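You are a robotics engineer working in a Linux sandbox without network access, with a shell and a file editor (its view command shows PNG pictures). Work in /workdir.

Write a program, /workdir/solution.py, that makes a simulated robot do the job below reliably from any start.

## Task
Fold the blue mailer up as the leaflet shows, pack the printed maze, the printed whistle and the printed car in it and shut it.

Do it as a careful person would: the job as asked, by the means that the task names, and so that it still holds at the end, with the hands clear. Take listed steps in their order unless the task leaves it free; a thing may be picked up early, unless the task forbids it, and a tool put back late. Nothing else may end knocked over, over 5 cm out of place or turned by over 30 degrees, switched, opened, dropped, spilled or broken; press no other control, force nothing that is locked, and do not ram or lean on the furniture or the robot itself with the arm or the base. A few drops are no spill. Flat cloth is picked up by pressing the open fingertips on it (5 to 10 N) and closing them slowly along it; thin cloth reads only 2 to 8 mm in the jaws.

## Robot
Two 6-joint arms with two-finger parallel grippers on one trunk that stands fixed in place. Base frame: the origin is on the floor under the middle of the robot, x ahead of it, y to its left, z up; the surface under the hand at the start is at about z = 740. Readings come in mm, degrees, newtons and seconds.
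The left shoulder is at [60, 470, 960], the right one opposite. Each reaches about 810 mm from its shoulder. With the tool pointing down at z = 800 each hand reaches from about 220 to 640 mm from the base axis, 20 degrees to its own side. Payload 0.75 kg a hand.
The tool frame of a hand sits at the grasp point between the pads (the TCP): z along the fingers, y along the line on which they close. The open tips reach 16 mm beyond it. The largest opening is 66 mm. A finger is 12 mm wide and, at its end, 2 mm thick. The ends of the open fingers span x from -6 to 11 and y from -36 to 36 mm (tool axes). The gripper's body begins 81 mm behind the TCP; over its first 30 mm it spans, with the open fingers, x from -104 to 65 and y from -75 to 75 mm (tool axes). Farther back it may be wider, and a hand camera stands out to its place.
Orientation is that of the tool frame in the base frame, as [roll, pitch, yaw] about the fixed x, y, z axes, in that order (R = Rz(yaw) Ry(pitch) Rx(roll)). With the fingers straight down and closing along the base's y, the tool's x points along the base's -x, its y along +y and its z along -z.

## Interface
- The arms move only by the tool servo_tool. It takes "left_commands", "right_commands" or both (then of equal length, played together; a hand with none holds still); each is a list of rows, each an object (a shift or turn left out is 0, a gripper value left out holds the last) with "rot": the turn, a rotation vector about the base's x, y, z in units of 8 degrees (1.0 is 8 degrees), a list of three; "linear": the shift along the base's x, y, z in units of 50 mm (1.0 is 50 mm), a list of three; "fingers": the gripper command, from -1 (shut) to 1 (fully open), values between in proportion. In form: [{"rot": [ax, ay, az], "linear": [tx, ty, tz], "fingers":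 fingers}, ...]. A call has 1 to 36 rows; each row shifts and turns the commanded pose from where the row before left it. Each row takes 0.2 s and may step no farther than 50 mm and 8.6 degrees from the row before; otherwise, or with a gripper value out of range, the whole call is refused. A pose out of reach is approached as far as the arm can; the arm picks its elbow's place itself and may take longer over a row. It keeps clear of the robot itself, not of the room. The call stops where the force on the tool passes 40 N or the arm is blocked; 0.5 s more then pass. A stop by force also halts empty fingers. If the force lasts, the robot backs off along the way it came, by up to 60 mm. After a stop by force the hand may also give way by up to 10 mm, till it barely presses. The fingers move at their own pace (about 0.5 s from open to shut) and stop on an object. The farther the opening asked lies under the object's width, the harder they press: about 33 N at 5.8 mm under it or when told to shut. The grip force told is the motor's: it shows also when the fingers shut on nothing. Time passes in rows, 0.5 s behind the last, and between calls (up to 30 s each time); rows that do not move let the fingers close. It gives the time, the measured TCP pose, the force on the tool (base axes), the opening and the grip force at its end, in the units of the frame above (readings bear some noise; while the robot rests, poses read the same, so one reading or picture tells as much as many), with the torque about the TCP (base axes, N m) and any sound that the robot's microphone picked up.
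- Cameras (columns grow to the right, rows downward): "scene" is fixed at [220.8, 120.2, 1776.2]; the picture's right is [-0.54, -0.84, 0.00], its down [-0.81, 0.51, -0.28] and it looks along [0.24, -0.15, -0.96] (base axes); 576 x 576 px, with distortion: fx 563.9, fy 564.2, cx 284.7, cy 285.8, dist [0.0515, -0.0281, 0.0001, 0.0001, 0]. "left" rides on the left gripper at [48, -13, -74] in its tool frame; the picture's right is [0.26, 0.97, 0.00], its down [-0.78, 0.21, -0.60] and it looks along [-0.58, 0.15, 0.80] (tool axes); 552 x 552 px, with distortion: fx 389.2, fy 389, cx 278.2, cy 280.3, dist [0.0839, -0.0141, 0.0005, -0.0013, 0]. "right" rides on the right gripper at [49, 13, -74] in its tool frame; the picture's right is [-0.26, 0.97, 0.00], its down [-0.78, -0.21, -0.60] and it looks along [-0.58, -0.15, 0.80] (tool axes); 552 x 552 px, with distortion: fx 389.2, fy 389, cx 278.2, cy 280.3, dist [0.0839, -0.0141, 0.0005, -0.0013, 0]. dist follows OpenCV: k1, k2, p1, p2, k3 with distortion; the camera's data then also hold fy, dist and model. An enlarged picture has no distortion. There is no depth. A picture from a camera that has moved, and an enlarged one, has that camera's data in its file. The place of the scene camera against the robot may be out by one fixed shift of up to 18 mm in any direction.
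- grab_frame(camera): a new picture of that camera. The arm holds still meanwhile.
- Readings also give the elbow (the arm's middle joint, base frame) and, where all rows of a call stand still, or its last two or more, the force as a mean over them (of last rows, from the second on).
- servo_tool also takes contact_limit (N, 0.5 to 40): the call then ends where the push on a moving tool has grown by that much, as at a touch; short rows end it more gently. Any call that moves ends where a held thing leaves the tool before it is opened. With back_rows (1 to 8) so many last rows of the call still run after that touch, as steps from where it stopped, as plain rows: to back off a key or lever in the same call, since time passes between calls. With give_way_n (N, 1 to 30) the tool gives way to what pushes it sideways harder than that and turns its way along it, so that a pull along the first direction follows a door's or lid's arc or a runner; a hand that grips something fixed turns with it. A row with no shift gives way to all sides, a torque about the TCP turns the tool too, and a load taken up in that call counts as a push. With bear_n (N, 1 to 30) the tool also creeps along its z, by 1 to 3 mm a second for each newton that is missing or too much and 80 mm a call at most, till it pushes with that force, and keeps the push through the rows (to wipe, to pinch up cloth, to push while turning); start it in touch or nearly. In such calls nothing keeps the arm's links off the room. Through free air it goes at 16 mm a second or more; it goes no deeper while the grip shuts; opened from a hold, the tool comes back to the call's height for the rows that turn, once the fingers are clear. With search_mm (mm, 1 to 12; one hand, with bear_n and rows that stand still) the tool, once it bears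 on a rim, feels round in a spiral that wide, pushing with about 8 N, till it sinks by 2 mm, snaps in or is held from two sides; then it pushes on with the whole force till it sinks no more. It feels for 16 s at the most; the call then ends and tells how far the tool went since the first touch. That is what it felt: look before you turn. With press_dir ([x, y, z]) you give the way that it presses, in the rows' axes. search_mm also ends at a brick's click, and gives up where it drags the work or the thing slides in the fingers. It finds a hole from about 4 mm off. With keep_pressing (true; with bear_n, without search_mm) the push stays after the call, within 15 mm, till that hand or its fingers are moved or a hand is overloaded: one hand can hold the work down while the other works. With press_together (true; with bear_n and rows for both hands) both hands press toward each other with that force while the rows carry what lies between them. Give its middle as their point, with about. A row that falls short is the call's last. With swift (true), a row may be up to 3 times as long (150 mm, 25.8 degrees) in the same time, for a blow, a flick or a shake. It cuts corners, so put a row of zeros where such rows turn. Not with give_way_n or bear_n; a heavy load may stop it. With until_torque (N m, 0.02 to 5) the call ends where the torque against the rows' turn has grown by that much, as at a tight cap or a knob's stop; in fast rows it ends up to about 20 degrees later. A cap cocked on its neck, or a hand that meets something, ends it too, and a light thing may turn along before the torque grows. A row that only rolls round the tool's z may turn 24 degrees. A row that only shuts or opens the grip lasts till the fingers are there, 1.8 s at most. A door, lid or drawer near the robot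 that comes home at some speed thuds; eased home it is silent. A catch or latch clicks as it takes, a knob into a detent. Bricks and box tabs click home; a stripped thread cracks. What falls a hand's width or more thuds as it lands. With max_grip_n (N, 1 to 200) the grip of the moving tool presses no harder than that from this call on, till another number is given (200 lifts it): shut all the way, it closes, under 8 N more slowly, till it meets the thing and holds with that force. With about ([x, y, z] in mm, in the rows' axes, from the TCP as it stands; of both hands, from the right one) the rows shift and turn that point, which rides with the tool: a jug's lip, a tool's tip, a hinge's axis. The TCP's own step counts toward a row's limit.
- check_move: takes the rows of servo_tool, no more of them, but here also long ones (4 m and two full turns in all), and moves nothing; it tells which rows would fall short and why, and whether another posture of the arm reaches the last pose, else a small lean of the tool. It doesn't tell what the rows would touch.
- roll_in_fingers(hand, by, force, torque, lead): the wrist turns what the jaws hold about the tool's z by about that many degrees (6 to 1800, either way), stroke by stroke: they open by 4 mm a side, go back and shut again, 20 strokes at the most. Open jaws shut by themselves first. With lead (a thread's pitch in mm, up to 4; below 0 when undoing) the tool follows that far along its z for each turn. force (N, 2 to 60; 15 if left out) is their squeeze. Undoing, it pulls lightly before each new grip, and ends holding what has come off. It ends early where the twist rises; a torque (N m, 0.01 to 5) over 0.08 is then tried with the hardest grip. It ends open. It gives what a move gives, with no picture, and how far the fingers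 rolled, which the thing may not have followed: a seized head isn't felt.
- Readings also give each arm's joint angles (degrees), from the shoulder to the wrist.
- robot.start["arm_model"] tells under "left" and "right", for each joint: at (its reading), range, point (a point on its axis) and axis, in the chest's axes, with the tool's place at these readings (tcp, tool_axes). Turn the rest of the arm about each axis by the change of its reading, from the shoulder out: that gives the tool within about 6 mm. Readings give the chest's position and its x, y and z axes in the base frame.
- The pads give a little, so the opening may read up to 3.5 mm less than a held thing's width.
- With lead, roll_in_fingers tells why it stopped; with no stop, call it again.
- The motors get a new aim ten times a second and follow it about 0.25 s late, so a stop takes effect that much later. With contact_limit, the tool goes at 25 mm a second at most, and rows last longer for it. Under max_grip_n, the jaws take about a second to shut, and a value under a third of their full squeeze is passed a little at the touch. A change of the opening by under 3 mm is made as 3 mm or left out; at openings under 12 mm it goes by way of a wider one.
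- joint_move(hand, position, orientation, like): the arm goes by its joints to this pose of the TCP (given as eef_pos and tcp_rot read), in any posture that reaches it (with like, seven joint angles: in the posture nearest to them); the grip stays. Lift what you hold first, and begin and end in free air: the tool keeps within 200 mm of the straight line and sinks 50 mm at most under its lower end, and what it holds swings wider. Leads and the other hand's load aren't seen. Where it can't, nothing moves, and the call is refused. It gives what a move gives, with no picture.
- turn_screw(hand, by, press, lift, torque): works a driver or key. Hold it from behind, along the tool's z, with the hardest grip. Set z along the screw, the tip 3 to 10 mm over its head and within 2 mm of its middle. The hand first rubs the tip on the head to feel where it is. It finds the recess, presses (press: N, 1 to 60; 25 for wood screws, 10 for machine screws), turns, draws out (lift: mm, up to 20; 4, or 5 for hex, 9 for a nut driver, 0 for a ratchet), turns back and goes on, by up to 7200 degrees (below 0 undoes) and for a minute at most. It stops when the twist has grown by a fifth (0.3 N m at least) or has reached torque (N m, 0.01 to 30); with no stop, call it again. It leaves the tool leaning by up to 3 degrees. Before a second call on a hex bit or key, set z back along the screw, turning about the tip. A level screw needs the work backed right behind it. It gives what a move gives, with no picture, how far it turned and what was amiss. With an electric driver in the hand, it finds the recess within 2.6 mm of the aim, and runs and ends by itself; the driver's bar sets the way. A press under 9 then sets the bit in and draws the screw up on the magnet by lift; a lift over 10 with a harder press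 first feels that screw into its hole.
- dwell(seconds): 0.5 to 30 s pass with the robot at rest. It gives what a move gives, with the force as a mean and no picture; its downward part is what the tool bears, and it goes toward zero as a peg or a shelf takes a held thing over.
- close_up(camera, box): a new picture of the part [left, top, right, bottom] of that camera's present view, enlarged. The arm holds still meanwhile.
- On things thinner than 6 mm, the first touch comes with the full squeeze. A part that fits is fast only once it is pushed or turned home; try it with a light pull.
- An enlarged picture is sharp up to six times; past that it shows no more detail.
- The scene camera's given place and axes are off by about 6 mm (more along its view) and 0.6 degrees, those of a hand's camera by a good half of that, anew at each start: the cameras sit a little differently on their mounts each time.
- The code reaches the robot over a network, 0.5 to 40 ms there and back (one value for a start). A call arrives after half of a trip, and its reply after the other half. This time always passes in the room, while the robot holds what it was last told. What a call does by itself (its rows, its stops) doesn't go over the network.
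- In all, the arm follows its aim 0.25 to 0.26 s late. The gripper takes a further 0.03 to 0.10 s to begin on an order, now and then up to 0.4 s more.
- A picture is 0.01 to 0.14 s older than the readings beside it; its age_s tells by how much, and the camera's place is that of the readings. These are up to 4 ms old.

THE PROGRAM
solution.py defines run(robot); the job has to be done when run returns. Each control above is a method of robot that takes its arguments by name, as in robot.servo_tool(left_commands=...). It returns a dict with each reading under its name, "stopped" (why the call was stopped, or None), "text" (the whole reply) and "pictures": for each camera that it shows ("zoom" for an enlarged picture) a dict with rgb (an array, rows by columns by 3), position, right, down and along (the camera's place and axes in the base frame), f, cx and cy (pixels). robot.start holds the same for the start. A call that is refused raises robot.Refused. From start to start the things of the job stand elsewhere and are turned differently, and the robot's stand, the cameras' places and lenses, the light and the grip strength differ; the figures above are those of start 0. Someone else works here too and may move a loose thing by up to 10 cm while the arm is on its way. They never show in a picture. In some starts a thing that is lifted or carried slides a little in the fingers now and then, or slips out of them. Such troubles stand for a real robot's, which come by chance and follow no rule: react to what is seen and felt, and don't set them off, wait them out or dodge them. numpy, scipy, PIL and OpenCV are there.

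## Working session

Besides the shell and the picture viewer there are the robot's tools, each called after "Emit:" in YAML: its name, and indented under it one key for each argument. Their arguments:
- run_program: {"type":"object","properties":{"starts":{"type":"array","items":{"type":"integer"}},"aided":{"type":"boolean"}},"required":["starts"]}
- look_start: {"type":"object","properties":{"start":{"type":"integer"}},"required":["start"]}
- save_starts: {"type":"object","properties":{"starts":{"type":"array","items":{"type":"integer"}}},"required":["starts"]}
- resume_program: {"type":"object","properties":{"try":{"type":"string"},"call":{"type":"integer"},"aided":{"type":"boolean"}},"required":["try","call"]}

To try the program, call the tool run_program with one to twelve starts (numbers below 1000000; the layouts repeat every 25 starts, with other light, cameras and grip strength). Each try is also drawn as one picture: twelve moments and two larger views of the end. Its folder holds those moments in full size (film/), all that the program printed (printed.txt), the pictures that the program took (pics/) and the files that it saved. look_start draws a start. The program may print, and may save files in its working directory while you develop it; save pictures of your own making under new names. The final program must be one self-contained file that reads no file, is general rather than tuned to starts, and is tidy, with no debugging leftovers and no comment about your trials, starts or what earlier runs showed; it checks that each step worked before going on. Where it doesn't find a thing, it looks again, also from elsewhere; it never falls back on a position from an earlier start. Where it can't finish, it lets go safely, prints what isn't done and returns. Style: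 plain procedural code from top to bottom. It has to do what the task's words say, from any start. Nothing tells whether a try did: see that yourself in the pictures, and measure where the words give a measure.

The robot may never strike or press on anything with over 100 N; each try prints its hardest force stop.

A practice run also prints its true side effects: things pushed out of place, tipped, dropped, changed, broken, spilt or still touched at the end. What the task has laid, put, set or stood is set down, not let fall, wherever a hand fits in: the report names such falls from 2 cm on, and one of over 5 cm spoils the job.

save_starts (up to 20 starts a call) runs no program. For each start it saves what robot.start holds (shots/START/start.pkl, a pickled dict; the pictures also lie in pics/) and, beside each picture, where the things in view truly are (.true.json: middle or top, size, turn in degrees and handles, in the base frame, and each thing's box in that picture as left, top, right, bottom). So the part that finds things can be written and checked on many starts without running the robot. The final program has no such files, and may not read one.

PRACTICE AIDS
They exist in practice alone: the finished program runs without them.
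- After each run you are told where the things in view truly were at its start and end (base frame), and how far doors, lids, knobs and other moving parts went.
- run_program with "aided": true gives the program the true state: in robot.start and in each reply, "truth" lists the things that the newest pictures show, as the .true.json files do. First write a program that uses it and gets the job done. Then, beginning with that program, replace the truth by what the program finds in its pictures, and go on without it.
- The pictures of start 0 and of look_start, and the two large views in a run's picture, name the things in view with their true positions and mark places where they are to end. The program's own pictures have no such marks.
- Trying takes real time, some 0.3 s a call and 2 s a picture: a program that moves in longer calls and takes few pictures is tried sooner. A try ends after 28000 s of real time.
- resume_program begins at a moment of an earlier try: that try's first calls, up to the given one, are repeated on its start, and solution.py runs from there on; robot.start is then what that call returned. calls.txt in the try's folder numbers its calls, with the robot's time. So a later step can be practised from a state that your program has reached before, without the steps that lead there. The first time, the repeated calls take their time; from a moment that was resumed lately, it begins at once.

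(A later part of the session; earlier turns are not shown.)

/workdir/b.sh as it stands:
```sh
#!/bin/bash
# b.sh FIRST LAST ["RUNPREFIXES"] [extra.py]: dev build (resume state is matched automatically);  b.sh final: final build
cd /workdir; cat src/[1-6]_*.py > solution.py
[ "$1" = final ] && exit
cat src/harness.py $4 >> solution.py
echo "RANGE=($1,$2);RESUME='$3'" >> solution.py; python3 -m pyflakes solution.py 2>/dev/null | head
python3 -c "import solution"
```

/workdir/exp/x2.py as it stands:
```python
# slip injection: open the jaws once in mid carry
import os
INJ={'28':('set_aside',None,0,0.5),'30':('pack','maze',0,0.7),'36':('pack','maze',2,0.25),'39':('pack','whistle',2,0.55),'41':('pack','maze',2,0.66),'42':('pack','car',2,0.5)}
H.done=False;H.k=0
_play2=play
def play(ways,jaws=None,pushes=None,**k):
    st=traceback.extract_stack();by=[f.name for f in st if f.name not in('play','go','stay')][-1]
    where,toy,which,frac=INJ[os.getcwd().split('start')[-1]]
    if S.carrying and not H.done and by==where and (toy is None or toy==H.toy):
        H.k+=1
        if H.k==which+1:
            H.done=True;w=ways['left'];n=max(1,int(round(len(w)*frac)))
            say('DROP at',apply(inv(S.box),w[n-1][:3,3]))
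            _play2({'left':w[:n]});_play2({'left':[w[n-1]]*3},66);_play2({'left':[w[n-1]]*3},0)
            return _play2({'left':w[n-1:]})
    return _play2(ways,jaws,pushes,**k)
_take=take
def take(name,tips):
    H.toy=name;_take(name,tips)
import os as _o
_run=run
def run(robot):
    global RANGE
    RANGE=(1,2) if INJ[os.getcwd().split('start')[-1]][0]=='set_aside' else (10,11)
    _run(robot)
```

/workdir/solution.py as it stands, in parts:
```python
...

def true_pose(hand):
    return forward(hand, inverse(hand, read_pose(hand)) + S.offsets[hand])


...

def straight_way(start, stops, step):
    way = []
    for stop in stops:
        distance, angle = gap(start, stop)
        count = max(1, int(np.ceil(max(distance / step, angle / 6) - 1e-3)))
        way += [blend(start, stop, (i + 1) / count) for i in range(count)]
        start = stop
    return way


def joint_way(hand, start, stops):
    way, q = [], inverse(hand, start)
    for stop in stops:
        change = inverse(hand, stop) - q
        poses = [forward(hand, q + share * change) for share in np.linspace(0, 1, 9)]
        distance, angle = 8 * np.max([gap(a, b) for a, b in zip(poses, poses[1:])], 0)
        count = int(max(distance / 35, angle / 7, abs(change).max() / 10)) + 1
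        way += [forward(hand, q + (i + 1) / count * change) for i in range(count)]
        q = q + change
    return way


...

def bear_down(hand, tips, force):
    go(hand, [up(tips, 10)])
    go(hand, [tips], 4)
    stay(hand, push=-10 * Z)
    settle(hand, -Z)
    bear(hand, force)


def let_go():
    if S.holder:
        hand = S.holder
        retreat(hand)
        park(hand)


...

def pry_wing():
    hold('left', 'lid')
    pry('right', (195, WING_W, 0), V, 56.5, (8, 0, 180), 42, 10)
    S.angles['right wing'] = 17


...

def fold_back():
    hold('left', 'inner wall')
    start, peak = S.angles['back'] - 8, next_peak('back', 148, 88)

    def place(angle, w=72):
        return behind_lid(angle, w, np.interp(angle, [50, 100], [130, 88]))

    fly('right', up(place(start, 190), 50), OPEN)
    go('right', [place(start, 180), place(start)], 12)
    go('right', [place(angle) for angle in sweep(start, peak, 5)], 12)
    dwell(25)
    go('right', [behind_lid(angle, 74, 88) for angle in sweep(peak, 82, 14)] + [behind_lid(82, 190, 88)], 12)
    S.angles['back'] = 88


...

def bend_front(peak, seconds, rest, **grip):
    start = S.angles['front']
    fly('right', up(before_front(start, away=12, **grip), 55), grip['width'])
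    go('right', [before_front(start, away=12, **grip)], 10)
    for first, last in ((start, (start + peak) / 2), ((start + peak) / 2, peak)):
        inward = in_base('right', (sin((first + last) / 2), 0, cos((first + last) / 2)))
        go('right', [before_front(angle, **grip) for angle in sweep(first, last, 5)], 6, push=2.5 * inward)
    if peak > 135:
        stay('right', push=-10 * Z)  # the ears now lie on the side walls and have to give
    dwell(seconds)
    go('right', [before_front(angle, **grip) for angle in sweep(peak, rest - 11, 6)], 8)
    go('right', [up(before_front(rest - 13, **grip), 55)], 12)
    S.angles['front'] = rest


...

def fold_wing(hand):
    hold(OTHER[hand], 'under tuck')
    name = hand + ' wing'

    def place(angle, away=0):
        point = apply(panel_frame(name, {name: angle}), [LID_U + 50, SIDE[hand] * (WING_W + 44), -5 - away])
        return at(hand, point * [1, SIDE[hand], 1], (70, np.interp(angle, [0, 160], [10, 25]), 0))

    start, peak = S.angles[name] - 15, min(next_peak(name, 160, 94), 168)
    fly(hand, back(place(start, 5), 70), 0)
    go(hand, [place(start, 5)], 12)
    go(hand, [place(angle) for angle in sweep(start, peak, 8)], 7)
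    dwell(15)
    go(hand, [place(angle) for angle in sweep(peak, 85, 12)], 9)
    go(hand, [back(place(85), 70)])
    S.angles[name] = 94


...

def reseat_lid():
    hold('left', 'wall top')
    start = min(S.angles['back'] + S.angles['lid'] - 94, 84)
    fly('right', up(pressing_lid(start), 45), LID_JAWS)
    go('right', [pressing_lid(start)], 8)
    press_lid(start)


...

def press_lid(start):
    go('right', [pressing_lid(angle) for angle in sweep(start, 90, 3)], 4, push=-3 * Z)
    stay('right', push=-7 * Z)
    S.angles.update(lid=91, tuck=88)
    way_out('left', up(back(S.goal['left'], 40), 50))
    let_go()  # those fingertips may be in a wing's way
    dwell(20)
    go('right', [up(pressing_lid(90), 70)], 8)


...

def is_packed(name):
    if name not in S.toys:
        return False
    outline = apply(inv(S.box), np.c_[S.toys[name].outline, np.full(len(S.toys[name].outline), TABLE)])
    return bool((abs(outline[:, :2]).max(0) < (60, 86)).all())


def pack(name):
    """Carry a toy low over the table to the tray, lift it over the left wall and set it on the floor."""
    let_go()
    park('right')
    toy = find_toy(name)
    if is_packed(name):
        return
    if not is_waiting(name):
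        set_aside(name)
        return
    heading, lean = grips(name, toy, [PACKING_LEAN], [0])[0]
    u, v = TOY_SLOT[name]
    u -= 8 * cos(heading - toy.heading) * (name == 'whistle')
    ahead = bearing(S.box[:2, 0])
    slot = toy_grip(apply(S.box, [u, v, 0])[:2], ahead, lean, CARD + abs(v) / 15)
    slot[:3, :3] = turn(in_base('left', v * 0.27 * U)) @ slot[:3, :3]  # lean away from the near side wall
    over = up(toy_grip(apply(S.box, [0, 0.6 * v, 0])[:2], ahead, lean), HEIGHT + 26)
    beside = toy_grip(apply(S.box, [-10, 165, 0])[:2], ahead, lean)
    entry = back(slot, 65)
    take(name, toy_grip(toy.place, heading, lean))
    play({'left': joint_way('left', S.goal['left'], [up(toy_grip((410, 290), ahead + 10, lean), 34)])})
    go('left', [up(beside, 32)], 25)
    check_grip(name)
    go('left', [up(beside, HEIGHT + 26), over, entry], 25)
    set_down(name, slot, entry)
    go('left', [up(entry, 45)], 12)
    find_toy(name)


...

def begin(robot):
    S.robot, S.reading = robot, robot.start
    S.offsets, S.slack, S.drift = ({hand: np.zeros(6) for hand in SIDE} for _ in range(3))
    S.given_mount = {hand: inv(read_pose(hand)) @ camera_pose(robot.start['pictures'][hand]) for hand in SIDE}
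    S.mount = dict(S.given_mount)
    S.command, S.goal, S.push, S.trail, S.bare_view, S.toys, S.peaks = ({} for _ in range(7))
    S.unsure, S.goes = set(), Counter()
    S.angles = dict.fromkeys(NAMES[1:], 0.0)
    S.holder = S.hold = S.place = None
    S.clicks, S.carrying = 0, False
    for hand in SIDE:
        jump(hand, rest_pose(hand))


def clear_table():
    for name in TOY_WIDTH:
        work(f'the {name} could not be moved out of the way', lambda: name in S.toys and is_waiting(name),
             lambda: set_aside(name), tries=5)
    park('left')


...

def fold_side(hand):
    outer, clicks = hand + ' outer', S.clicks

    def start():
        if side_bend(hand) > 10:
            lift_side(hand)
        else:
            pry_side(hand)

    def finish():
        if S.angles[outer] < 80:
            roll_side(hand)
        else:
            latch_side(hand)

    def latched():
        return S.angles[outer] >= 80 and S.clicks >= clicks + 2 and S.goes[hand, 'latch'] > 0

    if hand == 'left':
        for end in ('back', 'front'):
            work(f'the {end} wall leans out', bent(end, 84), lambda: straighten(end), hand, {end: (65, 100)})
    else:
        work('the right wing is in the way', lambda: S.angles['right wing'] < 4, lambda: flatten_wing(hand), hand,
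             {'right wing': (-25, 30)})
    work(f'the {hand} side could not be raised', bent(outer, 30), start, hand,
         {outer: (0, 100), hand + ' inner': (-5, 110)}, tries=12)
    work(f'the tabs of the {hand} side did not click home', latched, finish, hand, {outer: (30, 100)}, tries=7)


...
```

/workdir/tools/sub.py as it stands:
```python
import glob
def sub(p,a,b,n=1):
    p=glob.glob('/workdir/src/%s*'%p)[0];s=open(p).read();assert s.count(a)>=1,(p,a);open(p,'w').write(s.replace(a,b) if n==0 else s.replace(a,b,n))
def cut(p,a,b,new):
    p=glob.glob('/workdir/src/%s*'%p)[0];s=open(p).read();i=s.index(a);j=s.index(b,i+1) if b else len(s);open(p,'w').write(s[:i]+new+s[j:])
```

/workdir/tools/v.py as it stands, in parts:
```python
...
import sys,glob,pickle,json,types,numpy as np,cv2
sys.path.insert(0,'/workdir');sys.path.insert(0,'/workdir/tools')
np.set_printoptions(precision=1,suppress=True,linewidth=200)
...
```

```bash
cd /workdir && cat > /tmp/t.py <<'E'
import sys; sys.path.insert(0,'/workdir/tools')
from sub import *
def doc(f,head,text):
    sub(f,head+'\n',head+'\n    """'+text+'"""\n')
doc('2','def true_pose(hand):','Where the fingertips are, going by the readings and the calibrated joint offsets.')
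doc('2','def straight_way(start, stops, step):','Poses on straight lines through the stops, no more than step mm apart.')
doc('2','def joint_way(hand, start, stops):','Poses through the stops along which the joints turn evenly.')
doc('4','def bear_down(hand, tips, force):','Lower the hand till it touches at about the given pose, and press there.')
doc('4','def let_go():','Take away the hand that holds the mailer down.')
doc('4','def pry_wing():','Raise the edge of the right wing, so that a finger can get under the lid.')
doc('4','def fold_back():','Bend the back wall over the floor, so that it springs back to upright.')
doc('4','def bend_front(peak, seconds, rest, **grip):','Bend the front wall to the peak angle, hold it there, and let it come back to its rest angle.')
doc('4','def fold_wing(hand):','Sweep a wing of the upright lid in with the shut fingers.')
doc('4','def reseat_lid():','Press a lid that has sprung up a little down again.')
doc('4','def press_lid(start):','Press the lid down from the start angle with the far finger, and hold it till its crease has set.')
doc('5','def is_packed(name):','Whether a toy was last seen wholly inside the mailer.')
doc('6','def begin(robot):','Set up what is known, and take both hands to where they rest.')
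doc('6','def clear_table():','Move the toys to where the folding hands will not meet them.')
doc('6','def fold_side(hand):','Raise a side wall, roll its inner wall over the ears and press its tabs into the floor.')
sub('5','"""Carry a toy low over the table to the tray,','"""Carry a toy low over the table to the mailer,')
E
python3 /tmp/t.py; awk 'length>120 {print FILENAME": "FNR": "length}' src/[1-6]*.py; ./b.sh final; python3 -m pyflakes solution.py; python3 -c "import solution"; tail -c 300 solution.py | cat -A | tail -4; grep -n "^# ----" solution.py; grep -n -B3 "^# ----" solution.py | grep -v "^--$" | head -30; grep -n "truth\|open(\|import dev" solution.py
```

```text
            recover()$
            print(f'Stopped because {reason}. Not done:', ', '.join(name for name, _ in STEPS[number:]))$
            return$
    print('The mailer is folded, packed and shut.')$
38:# ---------------------------------------------------------------- geometry
118:# ---------------------------------------------------------------- the mailer as hinged panels
229:# ---------------------------------------------------------------- arms
418:# ---------------------------------------------------------------- free ways
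556:# ---------------------------------------------------------------- seeing the mailer
820:# ---------------------------------------------------------------- calibration on the flat blank
944:# ---------------------------------------------------------------- holding and sliding the mailer
1091:# ---------------------------------------------------------------- the folds
1478:# ---------------------------------------------------------------- the toys
1684:# ---------------------------------------------------------------- the job
35-    """The job cannot go on."""
36-
37-
38:# ---------------------------------------------------------------- geometry
115-    return np.linspace(start, end, int(abs(end - start) / step) + 2)[1:]
116-
117-
118:# ---------------------------------------------------------------- the mailer as hinged panels
226-    return turned if directions else turned + frames[owner, :3, 3]
227-
228-
229:# ---------------------------------------------------------------- arms
415-    return (S.goal[hand][:3, 3] - true_pose(hand)[:3, 3]) @ direction
416-
417-
418:# ---------------------------------------------------------------- free ways
553-        S.holder = None
554-
555-
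556:# ---------------------------------------------------------------- seeing the mailer
817-    raise Setback('the mailer is not where it was')
818-
819-
820:# ---------------------------------------------------------------- calibration on the flat blank
941-    raise GiveUp('the arms could not be calibrated')
942-
943-
944:# ---------------------------------------------------------------- holding and sliding the mailer
1088-        drag(goal, on_lid + [(-10, 140), (-10, 200)])
1089-
python3.13: No module named pyflakes
```

```bash
cd /workdir && cat > tools/lint.py <<'E'
import ast,builtins,symtable,re
s=open('/workdir/solution.py').read();t=ast.parse(s)
top=symtable.symtable(s,'s','exec')
defined={x.get_name() for x in top.get_symbols() if x.is_assigned() or x.is_imported() or x.is_namespace()}
loads={n.id for n in ast.walk(t) if isinstance(n,ast.Name) and isinstance(n.ctx,ast.Load)}
print('unused top',defined-loads-{'run'})
def walk(tb):
    for x in tb.get_symbols():
        if x.is_global() and x.get_name() not in defined and not hasattr(builtins,x.get_name()): print('undefined',tb.get_name(),x.get_name())
    for c in tb.get_children(): walk(c)
walk(top)
for f in [n for n in t.body if isinstance(n,ast.FunctionDef)]:
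    st={n.id for n in ast.walk(f) if isinstance(n,ast.Name) and isinstance(n.ctx,ast.Store)}|{a.arg for a in f.args.args}
    ld={n.id for n in ast.walk(f) if isinstance(n,ast.Name) and isinstance(n.ctx,ast.Load)}
    if st-ld-{'_'}: print('unused in',f.name,st-ld-{'_'})
at={}
for m in re.finditer(r'\bS\.(\w+)',s): at[m.group(1)]=at.get(m.group(1),0)+1
print('S',{k:v for k,v in at.items() if v<3})
E
python3 tools/lint.py; wc solution.py; md5sum solution.py
```

```text
unused top set()
S {}
 1903 10881 82423 solution.py
ec5dda23df7f571f4cdf2d3bcb4b2d06  solution.py
```

Emit:
run_program:
  starts: [1000,2051,3102,4153,5204,6255,7306,8357,9408,10459,11510,12561]
  aided: false

```text
start 1000: the program ran to its end; ended at 1473 s after 633 calls; force stops 0; side effects: none; picture: runs/093_start1000/film.png
truly, at the start (base frame, mm): blue mailer middle [324.0, -118.0, 741.0], turned -102.0 degrees; printed maze middle [542.0, 276.0, 748.0], turned 166.0 degrees; blue mailer inside top [328.0, -119.0, 743.0], turned -102.0 degrees; printed whistle middle [515.0, 180.0, 748.0], turned -104.0 degrees; printed car middle [430.0, 184.0, 749.0], turned -164.0 degrees; blue mailer left outer wall middle [350.0, 5.0, 741.0], turned to -0.0 degrees (shut 90.0, open 0.0); blue mailer back wall middle [413.0, -137.0, 741.0], turned to -0.0 degrees (shut 90.0, open 0.0); blue mailer left back ear middle [436.0, -23.0, 741.0], turned to 0.0 degrees (shut 90.0, open 0.0); blue mailer front wall middle [235.0, -99.0, 741.0], turned to 0.0 degrees (shut 90.0, open 0.0); blue mailer left wall top middle [358.0, 40.0, 741.0], turned to 0.0 degrees (shut 90.0, open 0.0); blue mailer left front ear middle [260.0, 15.0, 741.0], turned to -0.0 degrees (shut 90.0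, open 0.0); blue mailer left inner wall middle [365.0, 75.0, 741.0], turned to 0.0 degrees (shut 90.0, open 0.0); blue mailer right outer wall middle [297.0, -241.0, 741.0], turned to -0.0 degrees (shut 90.0, open 0.0); blue mailer lid middle [501.0, -156.0, 741.0], turned to -0.0 degrees (shut 90.0, open 0.0); blue mailer left lid wing middle [524.0, -53.0, 741.0], turned to 0.0 degrees (shut 90.0, open 0.0); blue mailer right back ear middle [387.0, -251.0, 741.0], turned to 0.0 degrees (shut 90.0, open 0.0)
truly, at the end (base frame, mm): blue mailer middle [389.0, -11.0, 741.0], turned -90.0 degrees; printed maze middle [404.0, -8.0, 751.0], turned 177.0 degrees; blue mailer inside top [393.0, -11.0, 743.0], turned -90.0 degrees; printed whistle middle [409.0, 40.0, 751.0], turned -17.0 degrees; printed car middle [406.0, -64.0, 752.0], turned -180.0 degrees; transfer tape middle [285.0, 230.0, 750.0], turned -99.0 degrees; blue mailer right wall top middle [389.0, -101.0, 806.0], turned to 91.5 degrees (shut 90.0, open 0.0); blue mailer right outer wall middle [389.0, -105.0, 774.0], turned to 89.6 degrees (shut 90.0, open 0.0); blue mailer right inner wall middle [389.0, -98.0, 774.0], turned to 87.9 degrees (shut 90.0, open 0.0); blue mailer right lid wing middle [390.0, -91.0, 780.0], turned to 95.0 degrees (shut 90.0, open 0.0); blue mailer left wall top middle [390.0, 79.0, 806.0], turned to 90.9 degrees (shut 90.0, open 0.0); blue mailer left outer wall middle [390.0, 82.0, 774.0], turned to 89.6 degrees (shut 90.0, open 0.0); blue mailer left front ear middle [357.0, 79.0, 773.0], turned to 89.5 degrees (shut 90.0, open 0.0); blue mailer left inner wall middle [390.0, 75.0, 774.0], turned to 88.5 degrees (shut 90.0, open 0.0); blue mailer left lid wing middle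 [391.0, 69.0, 780.0], turned to 94.8 degrees (shut 90.0, open 0.0); blue mailer lid middle [390.0, -11.0, 804.0], turned to 91.5 degrees (shut 90.0, open 0.0)
truly, parts that move: blue mailer left outer wall turns from 90 (shut) to 0 (open) degrees: -0 at the start, -0.2 to 90.4 on the way, 89.6 at the end; blue mailer back wall turns from 90 (shut) to 0 (open) degrees: -0 at the start, -0.1 to 139.8 on the way, 90.8 at the end; blue mailer left back ear turns from 90 (shut) to 0 (open) degrees: 0 at the start, -23.3 to 147.8 on the way, 89.5 at the end; blue mailer front wall turns from 90 (shut) to 0 (open) degrees: 0 at the start, 0 to 147.8 on the way, 89.4 at the end; blue mailer left wall top turns from 90 (shut) to 0 (open) degrees: 0 at the start, -0.3 to 99.1 on the way, 90.9 at the end; blue mailer left front ear turns from 90 (shut) to 0 (open) degrees: -0 at the start, -27.7 to 153.8 on the way, 89.5 at the end; blue mailer left inner wall turns from 90 (shut) to 0 (open) degrees: 0 at the start, 0 to 106.9 on the way, 88.5 at the end; blue mailer right outer wall turns from 90 (shut) to 0 (open) degrees: -0 at the start, -0.1 to 90.4 on the way, 89.6 at the end
The mailer is folded, packed and shut.

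start 2051: the program ran to its end; ended at 1784 s after 770 calls; force stops 1, the hardest at 44 N; side effects: none; picture: runs/093_start2051/film.png
truly, at the start (base frame, mm): blue mailer middle [338.0, -37.0, 741.0], turned -126.0 degrees; printed maze middle [400.0, 268.0, 748.0], turned 179.0 degrees; blue mailer inside top [342.0, -39.0, 743.0], turned -126.0 degrees; printed whistle middle [596.0, 57.0, 748.0], turned -87.0 degrees; printed car middle [578.0, 177.0, 749.0], turned -169.0 degrees; transfer tape middle [285.0, 230.0, 750.0], turned -99.0 degrees; blue mailer right outer wall middle [265.0, -139.0, 741.0], turned to -0.0 degrees (shut 90.0, open 0.0); blue mailer right front ear middle [197.0, -79.0, 741.0], turned to -0.0 degrees (shut 90.0, open 0.0); blue mailer front wall middle [264.0, 16.0, 741.0], turned to 0.0 degrees (shut 90.0, open 0.0); blue mailer right wall top middle [244.0, -168.0, 741.0], turned to 0.0 degrees (shut 90.0, open 0.0); blue mailer left inner wall middle [453.0, 124.0, 741.0], turned to 0.0 degrees (shut 90.0, open 0.0); blue mailer right back ear middle [344.0, -184.0, 741.0], turned to 0.0 degrees (shut 90.0, open 0.0); blue mailer back wall middle [413.0, -90.0, 741.0], turned to -0.0 degrees (shut 90.0, open 0.0); blue mailer right inner wall middle [224.0, -197.0, 741.0], turned to 0.0 degrees (shut 90.0, open 0.0); blue mailer left front ear middle [332.0, 110.0, 741.0], turned to -0.0 degrees (shut 90.0, open 0.0); blue mailer left wall top middle [432.0, 95.0, 741.0], turned to 0.0 degrees (shut 90.0, open 0.0)
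truly, at the end (base frame, mm): blue mailer middle [392.0, -17.0, 741.0], turned -92.0 degrees; printed maze middle [410.0, -13.0, 751.0], turned 177.0 degrees; blue mailer inside top [396.0, -17.0, 743.0], turned -92.0 degrees; printed whistle middle [404.0, 41.0, 751.0], turned 163.0 degrees; printed car middle [407.0, -68.0, 752.0], turned -179.0 degrees; transfer tape middle [285.0, 230.0, 750.0], turned -99.0 degrees; blue mailer right wall top middle [389.0, -107.0, 807.0], turned to 89.1 degrees (shut 90.0, open 0.0); blue mailer right outer wall middle [389.0, -110.0, 774.0], turned to 89.6 degrees (shut 90.0, open 0.0); blue mailer right inner wall middle [389.0, -103.0, 775.0], turned to 90.3 degrees (shut 90.0, open 0.0); blue mailer right lid wing middle [390.0, -97.0, 780.0], turned to 94.6 degrees (shut 90.0, open 0.0); blue mailer left wall top middle [394.0, 74.0, 807.0], turned to 90.2 degrees (shut 90.0, open 0.0); blue mailer left outer wall middle [394.0, 77.0, 774.0], turned to 89.6 degrees (shut 90.0, open 0.0); blue mailer left inner wall middle [394.0, 70.0, 774.0], turned to 89.1 degrees (shut 90.0, open 0.0); blue mailer left lid wing middle [394.0, 63.0, 780.0], turned to 96.4 degrees (shut 90.0, open 0.0); blue mailer left back ear middle [426.0, 73.0, 772.0], turned to 89.5 degrees (shut 90.0, open 0.0); blue mailer lid middle [392.0, -17.0, 804.0], turned to 91.2 degrees (shut 90.0, open 0.0)
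truly, parts that move: blue mailer right outer wall turns from 90 (shut) to 0 (open) degrees: -0 at the start, -0.1 to 90.4 on the way, 89.6 at the end; blue mailer right front ear turns from 90 (shut) to 0 (open) degrees: -0 at the start, -21.5 to 147.7 on the way, 89.5 at the end; blue mailer front wall turns from 90 (shut) to 0 (open) degrees: 0 at the start, 0 to 145.7 on the way, 89.2 at the end; blue mailer right wall top turns from 90 (shut) to 0 (open) degrees: 0 at the start, 0 to 99.7 on the way, 89.1 at the end; blue mailer left inner wall turns from 90 (shut) to 0 (open) degrees: 0 at the start, 0 to 109.9 on the way, 89.1 at the end; blue mailer right back ear turns from 90 (shut) to 0 (open) degrees: 0 at the start, -24.1 to 150.2 on the way, 89.5 at the end; blue mailer back wall turns from 90 (shut) to 0 (open) degrees: -0 at the start, -0.1 to 139.5 on the way, 91.1 at the end; blue mailer right inner wall turns from 90 (shut) to 0 (open) degrees: 0 at the start, -0.1 to 108.8 on the way, 90.3 at the end
The mailer is folded, packed and shut.

start 3102: the program ran to its end; ended at 1537 s after 643 calls; force stops 0; side effects: none; picture: runs/093_start3102/film.png
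truly, at the start (base frame, mm): blue mailer middle [330.0, -95.0, 741.0], turned -97.0 degrees; printed maze middle [400.0, 212.0, 748.0], turned 160.0 degrees; blue mailer inside top [334.0, -95.0, 743.0], turned -97.0 degrees; printed whistle middle [474.0, 158.0, 748.0], turned -100.0 degrees; printed car middle [537.0, 217.0, 749.0], turned -147.0 degrees; transfer tape middle [285.0, 230.0, 750.0], turned -99.0 degrees; blue mailer left inner wall middle [353.0, 101.0, 741.0], turned to 0.0 degrees (shut 90.0, open 0.0); blue mailer left wall top middle [349.0, 66.0, 741.0], turned to 0.0 degrees (shut 90.0, open 0.0); blue mailer left outer wall middle [345.0, 31.0, 741.0], turned to -0.0 degrees (shut 90.0, open 0.0); blue mailer front wall middle [240.0, -84.0, 741.0], turned to 0.0 degrees (shut 90.0, open 0.0); blue mailer left back ear middle [433.0, 11.0, 741.0], turned to 0.0 degrees (shut 90.0, open 0.0); blue mailer left front ear middle [254.0, 31.0, 741.0], turned to -0.0 degrees (shut 90.0, open 0.0); blue mailer right front ear middle [228.0, -200.0, 741.0], turned to -0.0 degrees (shut 90.0, open 0.0); blue mailer right outer wall middle [316.0, -220.0, 741.0], turned to -0.0 degrees (shut 90.0, open 0.0); blue mailer back wall middle [421.0, -105.0, 741.0], turned to -0.0 degrees (shut 90.0, open 0.0); blue mailer right wall top middle [312.0, -255.0, 741.0], turned to 0.0 degrees (shut 90.0, open 0.0)
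truly, at the end (base frame, mm): blue mailer middle [397.0, -14.0, 741.0], turned -90.0 degrees; printed maze middle [414.0, -13.0, 751.0], turned 89.0 degrees; blue mailer inside top [401.0, -14.0, 743.0], turned -90.0 degrees; printed whistle middle [403.0, 45.0, 751.0], turned 161.0 degrees; printed car middle [409.0, -68.0, 752.0], turned -179.0 degrees; transfer tape middle [285.0, 230.0, 750.0], turned -99.0 degrees; blue mailer right wall top middle [398.0, -104.0, 806.0], turned to 92.5 degrees (shut 90.0, open 0.0); blue mailer right outer wall middle [398.0, -108.0, 774.0], turned to 89.6 degrees (shut 90.0, open 0.0); blue mailer right inner wall middle [397.0, -101.0, 774.0], turned to 86.9 degrees (shut 90.0, open 0.0); blue mailer right lid wing middle [398.0, -94.0, 780.0], turned to 94.6 degrees (shut 90.0, open 0.0); blue mailer left wall top middle [396.0, 76.0, 806.0], turned to 91.4 degrees (shut 90.0, open 0.0); blue mailer left outer wall middle [396.0, 79.0, 774.0], turned to 89.6 degrees (shut 90.0, open 0.0); blue mailer left front ear middle [363.0, 76.0, 773.0], turned to 89.5 degrees (shut 90.0, open 0.0); blue mailer left inner wall middle [396.0, 72.0, 774.0], turned to 88.0 degrees (shut 90.0, open 0.0); blue mailer left lid wing middle [397.0, 66.0, 780.0], turned to 94.7 degrees (shut 90.0, open 0.0); blue mailer lid middle [397.0, -14.0, 804.0], turned to 91.4 degrees (shut 90.0, open 0.0)
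truly, parts that move: blue mailer left inner wall turns from 90 (shut) to 0 (open) degrees: 0 at the start, 0 to 109.4 on the way, 88 at the end; blue mailer left wall top turns from 90 (shut) to 0 (open) degrees: 0 at the start, -0.4 to 99.6 on the way, 91.4 at the end; blue mailer left outer wall turns from 90 (shut) to 0 (open) degrees: -0 at the start, -0.2 to 90.4 on the way, 89.6 at the end; blue mailer front wall turns from 90 (shut) to 0 (open) degrees: 0 at the start, 0 to 148.5 on the way, 89.4 at the end; blue mailer left back ear turns from 90 (shut) to 0 (open) degrees: 0 at the start, -24.9 to 151 on the way, 89.5 at the end; blue mailer left front ear turns from 90 (shut) to 0 (open) degrees: -0 at the start, -28.2 to 153.9 on the way, 89.5 at the end; blue mailer right front ear turns from 90 (shut) to 0 (open) degrees: -0 at the start, -28.2 to 152 on the way, 89.5 at the end; blue mailer right outer wall turns from 90 (shut) to 0 (open) degrees: -0 at the start, -0.1 to 90.4 on the way, 89.6 at the end
The mailer is folded, packed and shut.

start 4153: the program ran to its end; ended at 1722 s after 745 calls; force stops 2, the hardest at 40 N; side effects: none; picture: runs/093_start4153/film.png
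truly, at the start (base frame, mm): blue mailer middle [325.0, -43.0, 741.0], turned -85.0 degrees; printed maze middle [397.0, 268.0, 748.0], turned -177.0 degrees; blue mailer inside top [329.0, -43.0, 743.0], turned -85.0 degrees; printed whistle middle [603.0, 106.0, 748.0], turned -79.0 degrees; printed car middle [510.0, 215.0, 749.0], turned -163.0 degrees; blue mailer front wall middle [234.0, -51.0, 741.0], turned to 0.0 degrees (shut 90.0, open 0.0); transfer tape middle [285.0, 230.0, 750.0], turned -99.0 degrees; blue mailer right front ear middle [245.0, -167.0, 741.0], turned to -0.0 degrees (shut 90.0, open 0.0); blue mailer right outer wall middle [336.0, -169.0, 741.0], turned to -0.0 degrees (shut 90.0, open 0.0); blue mailer back wall middle [417.0, -36.0, 741.0], turned to -0.0 degrees (shut 90.0, open 0.0); blue mailer left front ear middle [226.0, 65.0, 741.0], turned to -0.0 degrees (shut 90.0, open 0.0); blue mailer left outer wall middle [315.0, 82.0, 741.0], turned to -0.0 degrees (shut 90.0, open 0.0); blue mailer left inner wall middle [309.0, 153.0, 741.0], turned to 0.0 degrees (shut 90.0, open 0.0); blue mailer right wall top middle [338.0, -205.0, 741.0], turned to 0.0 degrees (shut 90.0, open 0.0); blue mailer right back ear middle [425.0, -152.0, 741.0], turned to 0.0 degrees (shut 90.0, open 0.0); blue mailer left wall top middle [312.0, 118.0, 741.0], turned to 0.0 degrees (shut 90.0, open 0.0)
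truly, at the end (base frame, mm): blue mailer middle [397.0, -19.0, 741.0], turned -90.0 degrees; printed maze middle [415.0, -17.0, 751.0], turned 177.0 degrees; blue mailer inside top [401.0, -19.0, 743.0], turned -90.0 degrees; printed whistle middle [416.0, 33.0, 751.0], turned -17.0 degrees; printed car middle [413.0, -73.0, 752.0], turned -179.0 degrees; transfer tape middle [285.0, 230.0, 750.0], turned -99.0 degrees; blue mailer right wall top middle [397.0, -109.0, 806.0], turned to 91.1 degrees (shut 90.0, open 0.0); blue mailer right outer wall middle [397.0, -113.0, 774.0], turned to 89.6 degrees (shut 90.0, open 0.0); blue mailer right inner wall middle [397.0, -105.0, 774.0], turned to 88.2 degrees (shut 90.0, open 0.0); blue mailer right lid wing middle [398.0, -98.0, 780.0], turned to 97.4 degrees (shut 90.0, open 0.0); blue mailer left wall top middle [398.0, 71.0, 806.0], turned to 91.7 degrees (shut 90.0, open 0.0); blue mailer left outer wall middle [398.0, 75.0, 774.0], turned to 89.6 degrees (shut 90.0, open 0.0); blue mailer left front ear middle [365.0, 71.0, 773.0], turned to 89.5 degrees (shut 90.0, open 0.0); blue mailer left inner wall middle [398.0, 67.0, 774.0], turned to 87.7 degrees (shut 90.0, open 0.0); blue mailer left lid wing middle [398.0, 60.0, 780.0], turned to 96.3 degrees (shut 90.0, open 0.0); blue mailer lid middle [398.0, -19.0, 804.0], turned to 91.2 degrees (shut 90.0, open 0.0)
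truly, parts that move: blue mailer front wall turns from 90 (shut) to 0 (open) degrees: 0 at the start, 0 to 147.6 on the way, 89.3 at the end; blue mailer right front ear turns from 90 (shut) to 0 (open) degrees: -0 at the start, -26.8 to 149.6 on the way, 89.5 at the end; blue mailer right outer wall turns from 90 (shut) to 0 (open) degrees: -0 at the start, -0.1 to 90.4 on the way, 89.6 at the end; blue mailer back wall turns from 90 (shut) to 0 (open) degrees: -0 at the start, -0.1 to 92.3 on the way, 91.1 at the end; blue mailer left front ear turns from 90 (shut) to 0 (open) degrees: -0 at the start, -26.8 to 154.1 on the way, 89.5 at the end; blue mailer left outer wall turns from 90 (shut) to 0 (open) degrees: -0 at the start, -0.2 to 90.4 on the way, 89.6 at the end; blue mailer left inner wall turns from 90 (shut) to 0 (open) degrees: 0 at the start, 0 to 108.9 on the way, 87.7 at the end; blue mailer right wall top turns from 90 (shut) to 0 (open) degrees: 0 at the start, -0.3 to 99.5 on the way, 91.1 at the end
The mailer is folded, packed and shut.

start 5204: the program ran to its end; ended at 1690 s after 741 calls; force stops 1, the hardest at 40 N; side effects: none; picture: runs/093_start5204/film.png
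truly, at the start (base frame, mm): blue mailer middle [308.0, -42.0, 741.0], turned -128.0 degrees; printed maze middle [358.0, 247.0, 748.0], turned 174.0 degrees; blue mailer inside top [311.0, -44.0, 743.0], turned -128.0 degrees; printed whistle middle [574.0, 185.0, 748.0], turned -88.0 degrees; printed car middle [487.0, 267.0, 749.0], turned 172.0 degrees; blue mailer left outer wall middle [386.0, 57.0, 741.0], turned to -0.0 degrees (shut 90.0, open 0.0); blue mailer back wall middle [380.0, -98.0, 741.0], turned to -0.0 degrees (shut 90.0, open 0.0); blue mailer left back ear middle [451.0, -6.0, 741.0], turned to 0.0 degrees (shut 90.0, open 0.0); blue mailer front wall middle [237.0, 15.0, 741.0], turned to 0.0 degrees (shut 90.0, open 0.0); blue mailer left wall top middle [408.0, 85.0, 741.0], turned to 0.0 degrees (shut 90.0, open 0.0); blue mailer left front ear middle [309.0, 105.0, 741.0], turned to -0.0 degrees (shut 90.0, open 0.0); blue mailer left inner wall middle [430.0, 113.0, 741.0], turned to 0.0 degrees (shut 90.0, open 0.0); blue mailer right outer wall middle [230.0, -141.0, 741.0], turned to -0.0 degrees (shut 90.0, open 0.0); blue mailer lid middle [451.0, -154.0, 741.0], turned to -0.0 degrees (shut 90.0, open 0.0); blue mailer left lid wing middle [517.0, -71.0, 741.0], turned to 0.0 degrees (shut 90.0, open 0.0); blue mailer right back ear middle [307.0, -189.0, 741.0], turned to 0.0 degrees (shut 90.0, open 0.0)
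truly, at the end (base frame, mm): blue mailer middle [390.0, -19.0, 741.0], turned -93.0 degrees; printed maze middle [407.0, -16.0, 751.0], turned 176.0 degrees; blue mailer inside top [394.0, -19.0, 743.0], turned -93.0 degrees; printed whistle middle [413.0, 31.0, 751.0], turned -24.0 degrees; printed car middle [406.0, -71.0, 752.0], turned 179.0 degrees; transfer tape middle [285.0, 330.0, 750.0], turned -99.0 degrees; blue mailer right wall top middle [385.0, -109.0, 806.0], turned to 92.7 degrees (shut 90.0, open 0.0); blue mailer right outer wall middle [385.0, -112.0, 774.0], turned to 89.6 degrees (shut 90.0, open 0.0); blue mailer right inner wall middle [385.0, -105.0, 774.0], turned to 86.7 degrees (shut 90.0, open 0.0); blue mailer right lid wing middle [387.0, -99.0, 780.0], turned to 94.6 degrees (shut 90.0, open 0.0); blue mailer left wall top middle [394.0, 71.0, 806.0], turned to 92.7 degrees (shut 90.0, open 0.0); blue mailer left outer wall middle [394.0, 74.0, 774.0], turned to 89.6 degrees (shut 90.0, open 0.0); blue mailer left front ear middle [361.0, 73.0, 773.0], turned to 89.5 degrees (shut 90.0, open 0.0); blue mailer left inner wall middle [394.0, 67.0, 774.0], turned to 86.7 degrees (shut 90.0, open 0.0); blue mailer left lid wing middle [394.0, 61.0, 780.0], turned to 95.1 degrees (shut 90.0, open 0.0); blue mailer lid middle [390.0, -19.0, 804.0], turned to 91.2 degrees (shut 90.0, open 0.0)
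truly, parts that move: blue mailer left outer wall turns from 90 (shut) to 0 (open) degrees: -0 at the start, -0.2 to 90.4 on the way, 89.6 at the end; blue mailer back wall turns from 90 (shut) to 0 (open) degrees: -0 at the start, -0.1 to 92.3 on the way, 91.1 at the end; blue mailer left back ear turns from 90 (shut) to 0 (open) degrees: 0 at the start, -22.4 to 151.2 on the way, 89.5 at the end; blue mailer front wall turns from 90 (shut) to 0 (open) degrees: 0 at the start, 0 to 148.7 on the way, 89.3 at the end; blue mailer left wall top turns from 90 (shut) to 0 (open) degrees: 0 at the start, -0.4 to 99.2 on the way, 92.7 at the end; blue mailer left front ear turns from 90 (shut) to 0 (open) degrees: -0 at the start, -29.1 to 154.4 on the way, 89.5 at the end; blue mailer left inner wall turns from 90 (shut) to 0 (open) degrees: 0 at the start, 0 to 106.3 on the way, 86.7 at the end; blue mailer right outer wall turns from 90 (shut) to 0 (open) degrees: -0 at the start, -0 to 90.4 on the way, 89.6 at the end
The mailer is folded, packed and shut.

start 6255: the program ran to its end; ended at 1489 s after 634 calls; force stops 0; side effects: none; picture: runs/093_start6255/film.png
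truly, at the start (base frame, mm): blue mailer middle [297.0, -59.0, 741.0], turned -75.0 degrees; printed maze middle [422.0, 209.0, 748.0], turned -171.0 degrees; blue mailer inside top [301.0, -58.0, 743.0], turned -75.0 degrees; printed whistle middle [569.0, 135.0, 748.0], turned -95.0 degrees; printed car middle [546.0, 260.0, 749.0], turned 171.0 degrees; transfer tape middle [285.0, 280.0, 750.0], turned -99.0 degrees; blue mailer back wall middle [386.0, -36.0, 741.0], turned to -0.0 degrees (shut 90.0, open 0.0); blue mailer right outer wall middle [329.0, -181.0, 741.0], turned to -0.0 degrees (shut 90.0, open 0.0); blue mailer right back ear middle [414.0, -149.0, 741.0], turned to 0.0 degrees (shut 90.0, open 0.0); blue mailer right wall top middle [338.0, -216.0, 741.0], turned to 0.0 degrees (shut 90.0, open 0.0); blue mailer front wall middle [209.0, -82.0, 741.0], turned to 0.0 degrees (shut 90.0, open 0.0); blue mailer right front ear middle [239.0, -194.0, 741.0], turned to -0.0 degrees (shut 90.0, open 0.0); blue mailer left lid wing middle [446.0, 90.0, 741.0], turned to 0.0 degrees (shut 90.0, open 0.0); blue mailer right inner wall middle [347.0, -250.0, 741.0], turned to 0.0 degrees (shut 90.0, open 0.0); blue mailer lid middle [473.0, -13.0, 741.0], turned to -0.0 degrees (shut 90.0, open 0.0); blue mailer right lid wing middle [500.0, -116.0, 741.0], turned to 0.0 degrees (shut 90.0, open 0.0)
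truly, at the end (base frame, mm): blue mailer middle [388.0, -17.0, 741.0], turned -91.0 degrees; printed maze middle [403.0, -15.0, 751.0], turned 179.0 degrees; blue mailer inside top [392.0, -17.0, 743.0], turned -91.0 degrees; printed whistle middle [396.0, 44.0, 751.0], turned 164.0 degrees; printed car middle [402.0, -70.0, 752.0], turned -180.0 degrees; transfer tape middle [285.0, 280.0, 750.0], turned -99.0 degrees; blue mailer right wall top middle [387.0, -108.0, 806.0], turned to 90.5 degrees (shut 90.0, open 0.0); blue mailer right outer wall middle [387.0, -111.0, 774.0], turned to 89.6 degrees (shut 90.0, open 0.0); blue mailer right inner wall middle [387.0, -104.0, 774.0], turned to 88.9 degrees (shut 90.0, open 0.0); blue mailer right lid wing middle [388.0, -96.0, 780.0], turned to 96.8 degrees (shut 90.0, open 0.0); blue mailer left wall top middle [389.0, 73.0, 807.0], turned to 88.4 degrees (shut 90.0, open 0.0); blue mailer left outer wall middle [389.0, 76.0, 774.0], turned to 89.6 degrees (shut 90.0, open 0.0); blue mailer left front ear middle [356.0, 73.0, 773.0], turned to 89.5 degrees (shut 90.0, open 0.0); blue mailer left inner wall middle [389.0, 69.0, 775.0], turned to 91.0 degrees (shut 90.0, open 0.0); blue mailer left lid wing middle [389.0, 62.0, 780.0], turned to 95.2 degrees (shut 90.0, open 0.0); blue mailer lid middle [388.0, -17.0, 804.0], turned to 91.2 degrees (shut 90.0, open 0.0)
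truly, parts that move: blue mailer back wall turns from 90 (shut) to 0 (open) degrees: -0 at the start, -0.1 to 139.4 on the way, 91.1 at the end; blue mailer right outer wall turns from 90 (shut) to 0 (open) degrees: -0 at the start, -0.1 to 90.4 on the way, 89.6 at the end; blue mailer right back ear turns from 90 (shut) to 0 (open) degrees: 0 at the start, -23.1 to 150.4 on the way, 89.5 at the end; blue mailer right wall top turns from 90 (shut) to 0 (open) degrees: 0 at the start, -0.2 to 98.7 on the way, 90.5 at the end; blue mailer front wall turns from 90 (shut) to 0 (open) degrees: 0 at the start, 0 to 148.4 on the way, 89.3 at the end; blue mailer right front ear turns from 90 (shut) to 0 (open) degrees: -0 at the start, -27.8 to 146.7 on the way, 89.5 at the end; blue mailer left lid wing turns from 90 (shut) to 0 (open) degrees: 0 at the start, 0 to 159.2 on the way, 95.2 at the end; blue mailer right inner wall turns from 90 (shut) to 0 (open) degrees: 0 at the start, -0.1 to 110 on the way, 88.9 at the end
The mailer is folded, packed and shut.

start 7306: the program ran to its end; ended at 1544 s after 654 calls; force stops 0; side effects: none; picture: runs/093_start7306/film.png
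truly, at the start (base frame, mm): blue mailer middle [362.0, -75.0, 741.0], turned -75.0 degrees; printed maze middle [507.0, 213.0, 748.0], turned 158.0 degrees; blue mailer inside top [366.0, -74.0, 743.0], turned -75.0 degrees; printed whistle middle [639.0, 206.0, 748.0], turned -71.0 degrees; printed car middle [526.0, 290.0, 749.0], turned 162.0 degrees; blue mailer front wall middle [274.0, -100.0, 741.0], turned to 0.0 degrees (shut 90.0, open 0.0); transfer tape middle [285.0, 330.0, 750.0], turned -99.0 degrees; blue mailer back wall middle [450.0, -51.0, 741.0], turned to -0.0 degrees (shut 90.0, open 0.0); blue mailer right outer wall middle [396.0, -197.0, 741.0], turned to -0.0 degrees (shut 90.0, open 0.0); blue mailer left outer wall middle [328.0, 46.0, 741.0], turned to -0.0 degrees (shut 90.0, open 0.0); blue mailer right front ear middle [306.0, -211.0, 741.0], turned to -0.0 degrees (shut 90.0, open 0.0); blue mailer left front ear middle [244.0, 13.0, 741.0], turned to -0.0 degrees (shut 90.0, open 0.0); blue mailer right back ear middle [480.0, -163.0, 741.0], turned to 0.0 degrees (shut 90.0, open 0.0); blue mailer left back ear middle [418.0, 61.0, 741.0], turned to 0.0 degrees (shut 90.0, open 0.0); blue mailer right wall top middle [405.0, -231.0, 741.0], turned to 0.0 degrees (shut 90.0, open 0.0); blue mailer left wall top middle [319.0, 81.0, 741.0], turned to 0.0 degrees (shut 90.0, open 0.0)
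truly, at the end (base frame, mm): blue mailer middle [393.0, -20.0, 741.0], turned -90.0 degrees; printed maze middle [405.0, -17.0, 751.0], turned 89.0 degrees; blue mailer inside top [397.0, -20.0, 743.0], turned -90.0 degrees; printed whistle middle [412.0, 32.0, 751.0], turned -19.0 degrees; printed car middle [406.0, -73.0, 752.0], turned -179.0 degrees; transfer tape middle [285.0, 330.0, 750.0], turned -99.0 degrees; blue mailer right wall top middle [393.0, -110.0, 806.0], turned to 92.2 degrees (shut 90.0, open 0.0); blue mailer right outer wall middle [393.0, -113.0, 774.0], turned to 89.6 degrees (shut 90.0, open 0.0); blue mailer right inner wall middle [393.0, -106.0, 774.0], turned to 87.1 degrees (shut 90.0, open 0.0); blue mailer right lid wing middle [394.0, -100.0, 780.0], turned to 94.4 degrees (shut 90.0, open 0.0); blue mailer left wall top middle [392.0, 70.0, 806.0], turned to 93.9 degrees (shut 90.0, open 0.0); blue mailer left outer wall middle [392.0, 74.0, 774.0], turned to 89.6 degrees (shut 90.0, open 0.0); blue mailer left front ear middle [359.0, 70.0, 773.0], turned to 89.5 degrees (shut 90.0, open 0.0); blue mailer left inner wall middle [392.0, 67.0, 774.0], turned to 85.5 degrees (shut 90.0, open 0.0); blue mailer left lid wing middle [393.0, 59.0, 780.0], turned to 97.0 degrees (shut 90.0, open 0.0); blue mailer lid middle [393.0, -20.0, 804.0], turned to 91.2 degrees (shut 90.0, open 0.0)
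truly, parts that move: blue mailer front wall turns from 90 (shut) to 0 (open) degrees: 0 at the start, 0 to 148.6 on the way, 89.3 at the end; blue mailer back wall turns from 90 (shut) to 0 (open) degrees: -0 at the start, -0.1 to 139.9 on the way, 91.1 at the end; blue mailer right outer wall turns from 90 (shut) to 0 (open) degrees: -0 at the start, -0.1 to 90.4 on the way, 89.6 at the end; blue mailer left outer wall turns from 90 (shut) to 0 (open) degrees: -0 at the start, -0.2 to 90.4 on the way, 89.6 at the end; blue mailer right front ear turns from 90 (shut) to 0 (open) degrees: -0 at the start, -28.6 to 153.4 on the way, 89.5 at the end; blue mailer left front ear turns from 90 (shut) to 0 (open) degrees: -0 at the start, -28.6 to 150.9 on the way, 89.5 at the end; blue mailer right back ear turns from 90 (shut) to 0 (open) degrees: 0 at the start, -25.6 to 151.3 on the way, 89.5 at the end; blue mailer left back ear turns from 90 (shut) to 0 (open) degrees: 0 at the start, -25.6 to 152.5 on the way, 89.5 at the end
The mailer is folded, packed and shut.

start 8357: the program ran to its end; ended at 1561 s after 660 calls; force stops 0; side effects: none; picture: runs/093_start8357/film.png
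truly, at the start (base frame, mm): blue mailer middle [344.0, -62.0, 741.0], turned -112.0 degrees; printed maze middle [308.0, 250.0, 748.0], turned -179.0 degrees; blue mailer inside top [348.0, -63.0, 743.0], turned -112.0 degrees; printed whistle middle [528.0, 73.0, 748.0], turned -91.0 degrees; printed car middle [467.0, 213.0, 749.0], turned -170.0 degrees; blue mailer right outer wall middle [296.0, -178.0, 741.0], turned to -0.0 degrees (shut 90.0, open 0.0); blue mailer back wall middle [429.0, -97.0, 741.0], turned to -0.0 degrees (shut 90.0, open 0.0); blue mailer right back ear middle [383.0, -204.0, 741.0], turned to 0.0 degrees (shut 90.0, open 0.0); blue mailer right wall top middle [282.0, -211.0, 741.0], turned to 0.0 degrees (shut 90.0, open 0.0); blue mailer front wall middle [260.0, -27.0, 741.0], turned to 0.0 degrees (shut 90.0, open 0.0); blue mailer right front ear middle [217.0, -135.0, 741.0], turned to -0.0 degrees (shut 90.0, open 0.0); blue mailer right inner wall middle [269.0, -244.0, 741.0], turned to 0.0 degrees (shut 90.0, open 0.0); transfer tape middle [285.0, 330.0, 750.0], turned -99.0 degrees; blue mailer right lid wing middle [472.0, -229.0, 741.0], turned to 0.0 degrees (shut 90.0, open 0.0); blue mailer lid middle [512.0, -131.0, 741.0], turned to -0.0 degrees (shut 90.0, open 0.0); blue mailer left inner wall middle [420.0, 120.0, 741.0], turned to 0.0 degrees (shut 90.0, open 0.0)
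truly, at the end (base frame, mm): blue mailer middle [395.0, -16.0, 741.0], turned -89.0 degrees; printed maze middle [410.0, -15.0, 751.0], turned 179.0 degrees; blue mailer inside top [399.0, -16.0, 743.0], turned -89.0 degrees; printed whistle middle [417.0, 33.0, 751.0], turned -12.0 degrees; printed car middle [411.0, -73.0, 752.0], turned -178.0 degrees; transfer tape middle [285.0, 330.0, 750.0], turned -99.0 degrees; blue mailer right wall top middle [397.0, -106.0, 806.0], turned to 93.0 degrees (shut 90.0, open 0.0); blue mailer right outer wall middle [397.0, -109.0, 774.0], turned to 89.6 degrees (shut 90.0, open 0.0); blue mailer right inner wall middle [397.0, -102.0, 774.0], turned to 86.3 degrees (shut 90.0, open 0.0); blue mailer right lid wing middle [398.0, -96.0, 780.0], turned to 94.0 degrees (shut 90.0, open 0.0); blue mailer left wall top middle [393.0, 75.0, 806.0], turned to 90.6 degrees (shut 90.0, open 0.0); blue mailer left outer wall middle [393.0, 78.0, 774.0], turned to 89.6 degrees (shut 90.0, open 0.0); blue mailer left front ear middle [360.0, 74.0, 773.0], turned to 89.5 degrees (shut 90.0, open 0.0); blue mailer left inner wall middle [393.0, 71.0, 774.0], turned to 88.8 degrees (shut 90.0, open 0.0); blue mailer left lid wing middle [394.0, 63.0, 780.0], turned to 97.0 degrees (shut 90.0, open 0.0); blue mailer lid middle [396.0, -16.0, 804.0], turned to 91.2 degrees (shut 90.0, open 0.0)
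truly, parts that move: blue mailer right outer wall turns from 90 (shut) to 0 (open) degrees: -0 at the start, -0.1 to 90.4 on the way, 89.6 at the end; blue mailer back wall turns from 90 (shut) to 0 (open) degrees: -0 at the start, -0.1 to 139.6 on the way, 91.1 at the end; blue mailer right back ear turns from 90 (shut) to 0 (open) degrees: 0 at the start, -22.8 to 149.8 on the way, 89.5 at the end; blue mailer right wall top turns from 90 (shut) to 0 (open) degrees: 0 at the start, 0 to 99.5 on the way, 93 at the end; blue mailer front wall turns from 90 (shut) to 0 (open) degrees: 0 at the start, 0 to 148.3 on the way, 89.2 at the end; blue mailer right front ear turns from 90 (shut) to 0 (open) degrees: -0 at the start, -27.8 to 153.9 on the way, 89.5 at the end; blue mailer right inner wall turns from 90 (shut) to 0 (open) degrees: 0 at the start, -0.1 to 107.1 on the way, 86.3 at the end; blue mailer right lid wing turns from 90 (shut) to 0 (open) degrees: 0 at the start, -19.8 to 157.3 on the way, 94 at the end
The mailer is folded, packed and shut.

start 9408: the program ran to its end; ended at 1609 s after 688 calls; force stops 0; side effects: none; picture: runs/093_start9408/film.png
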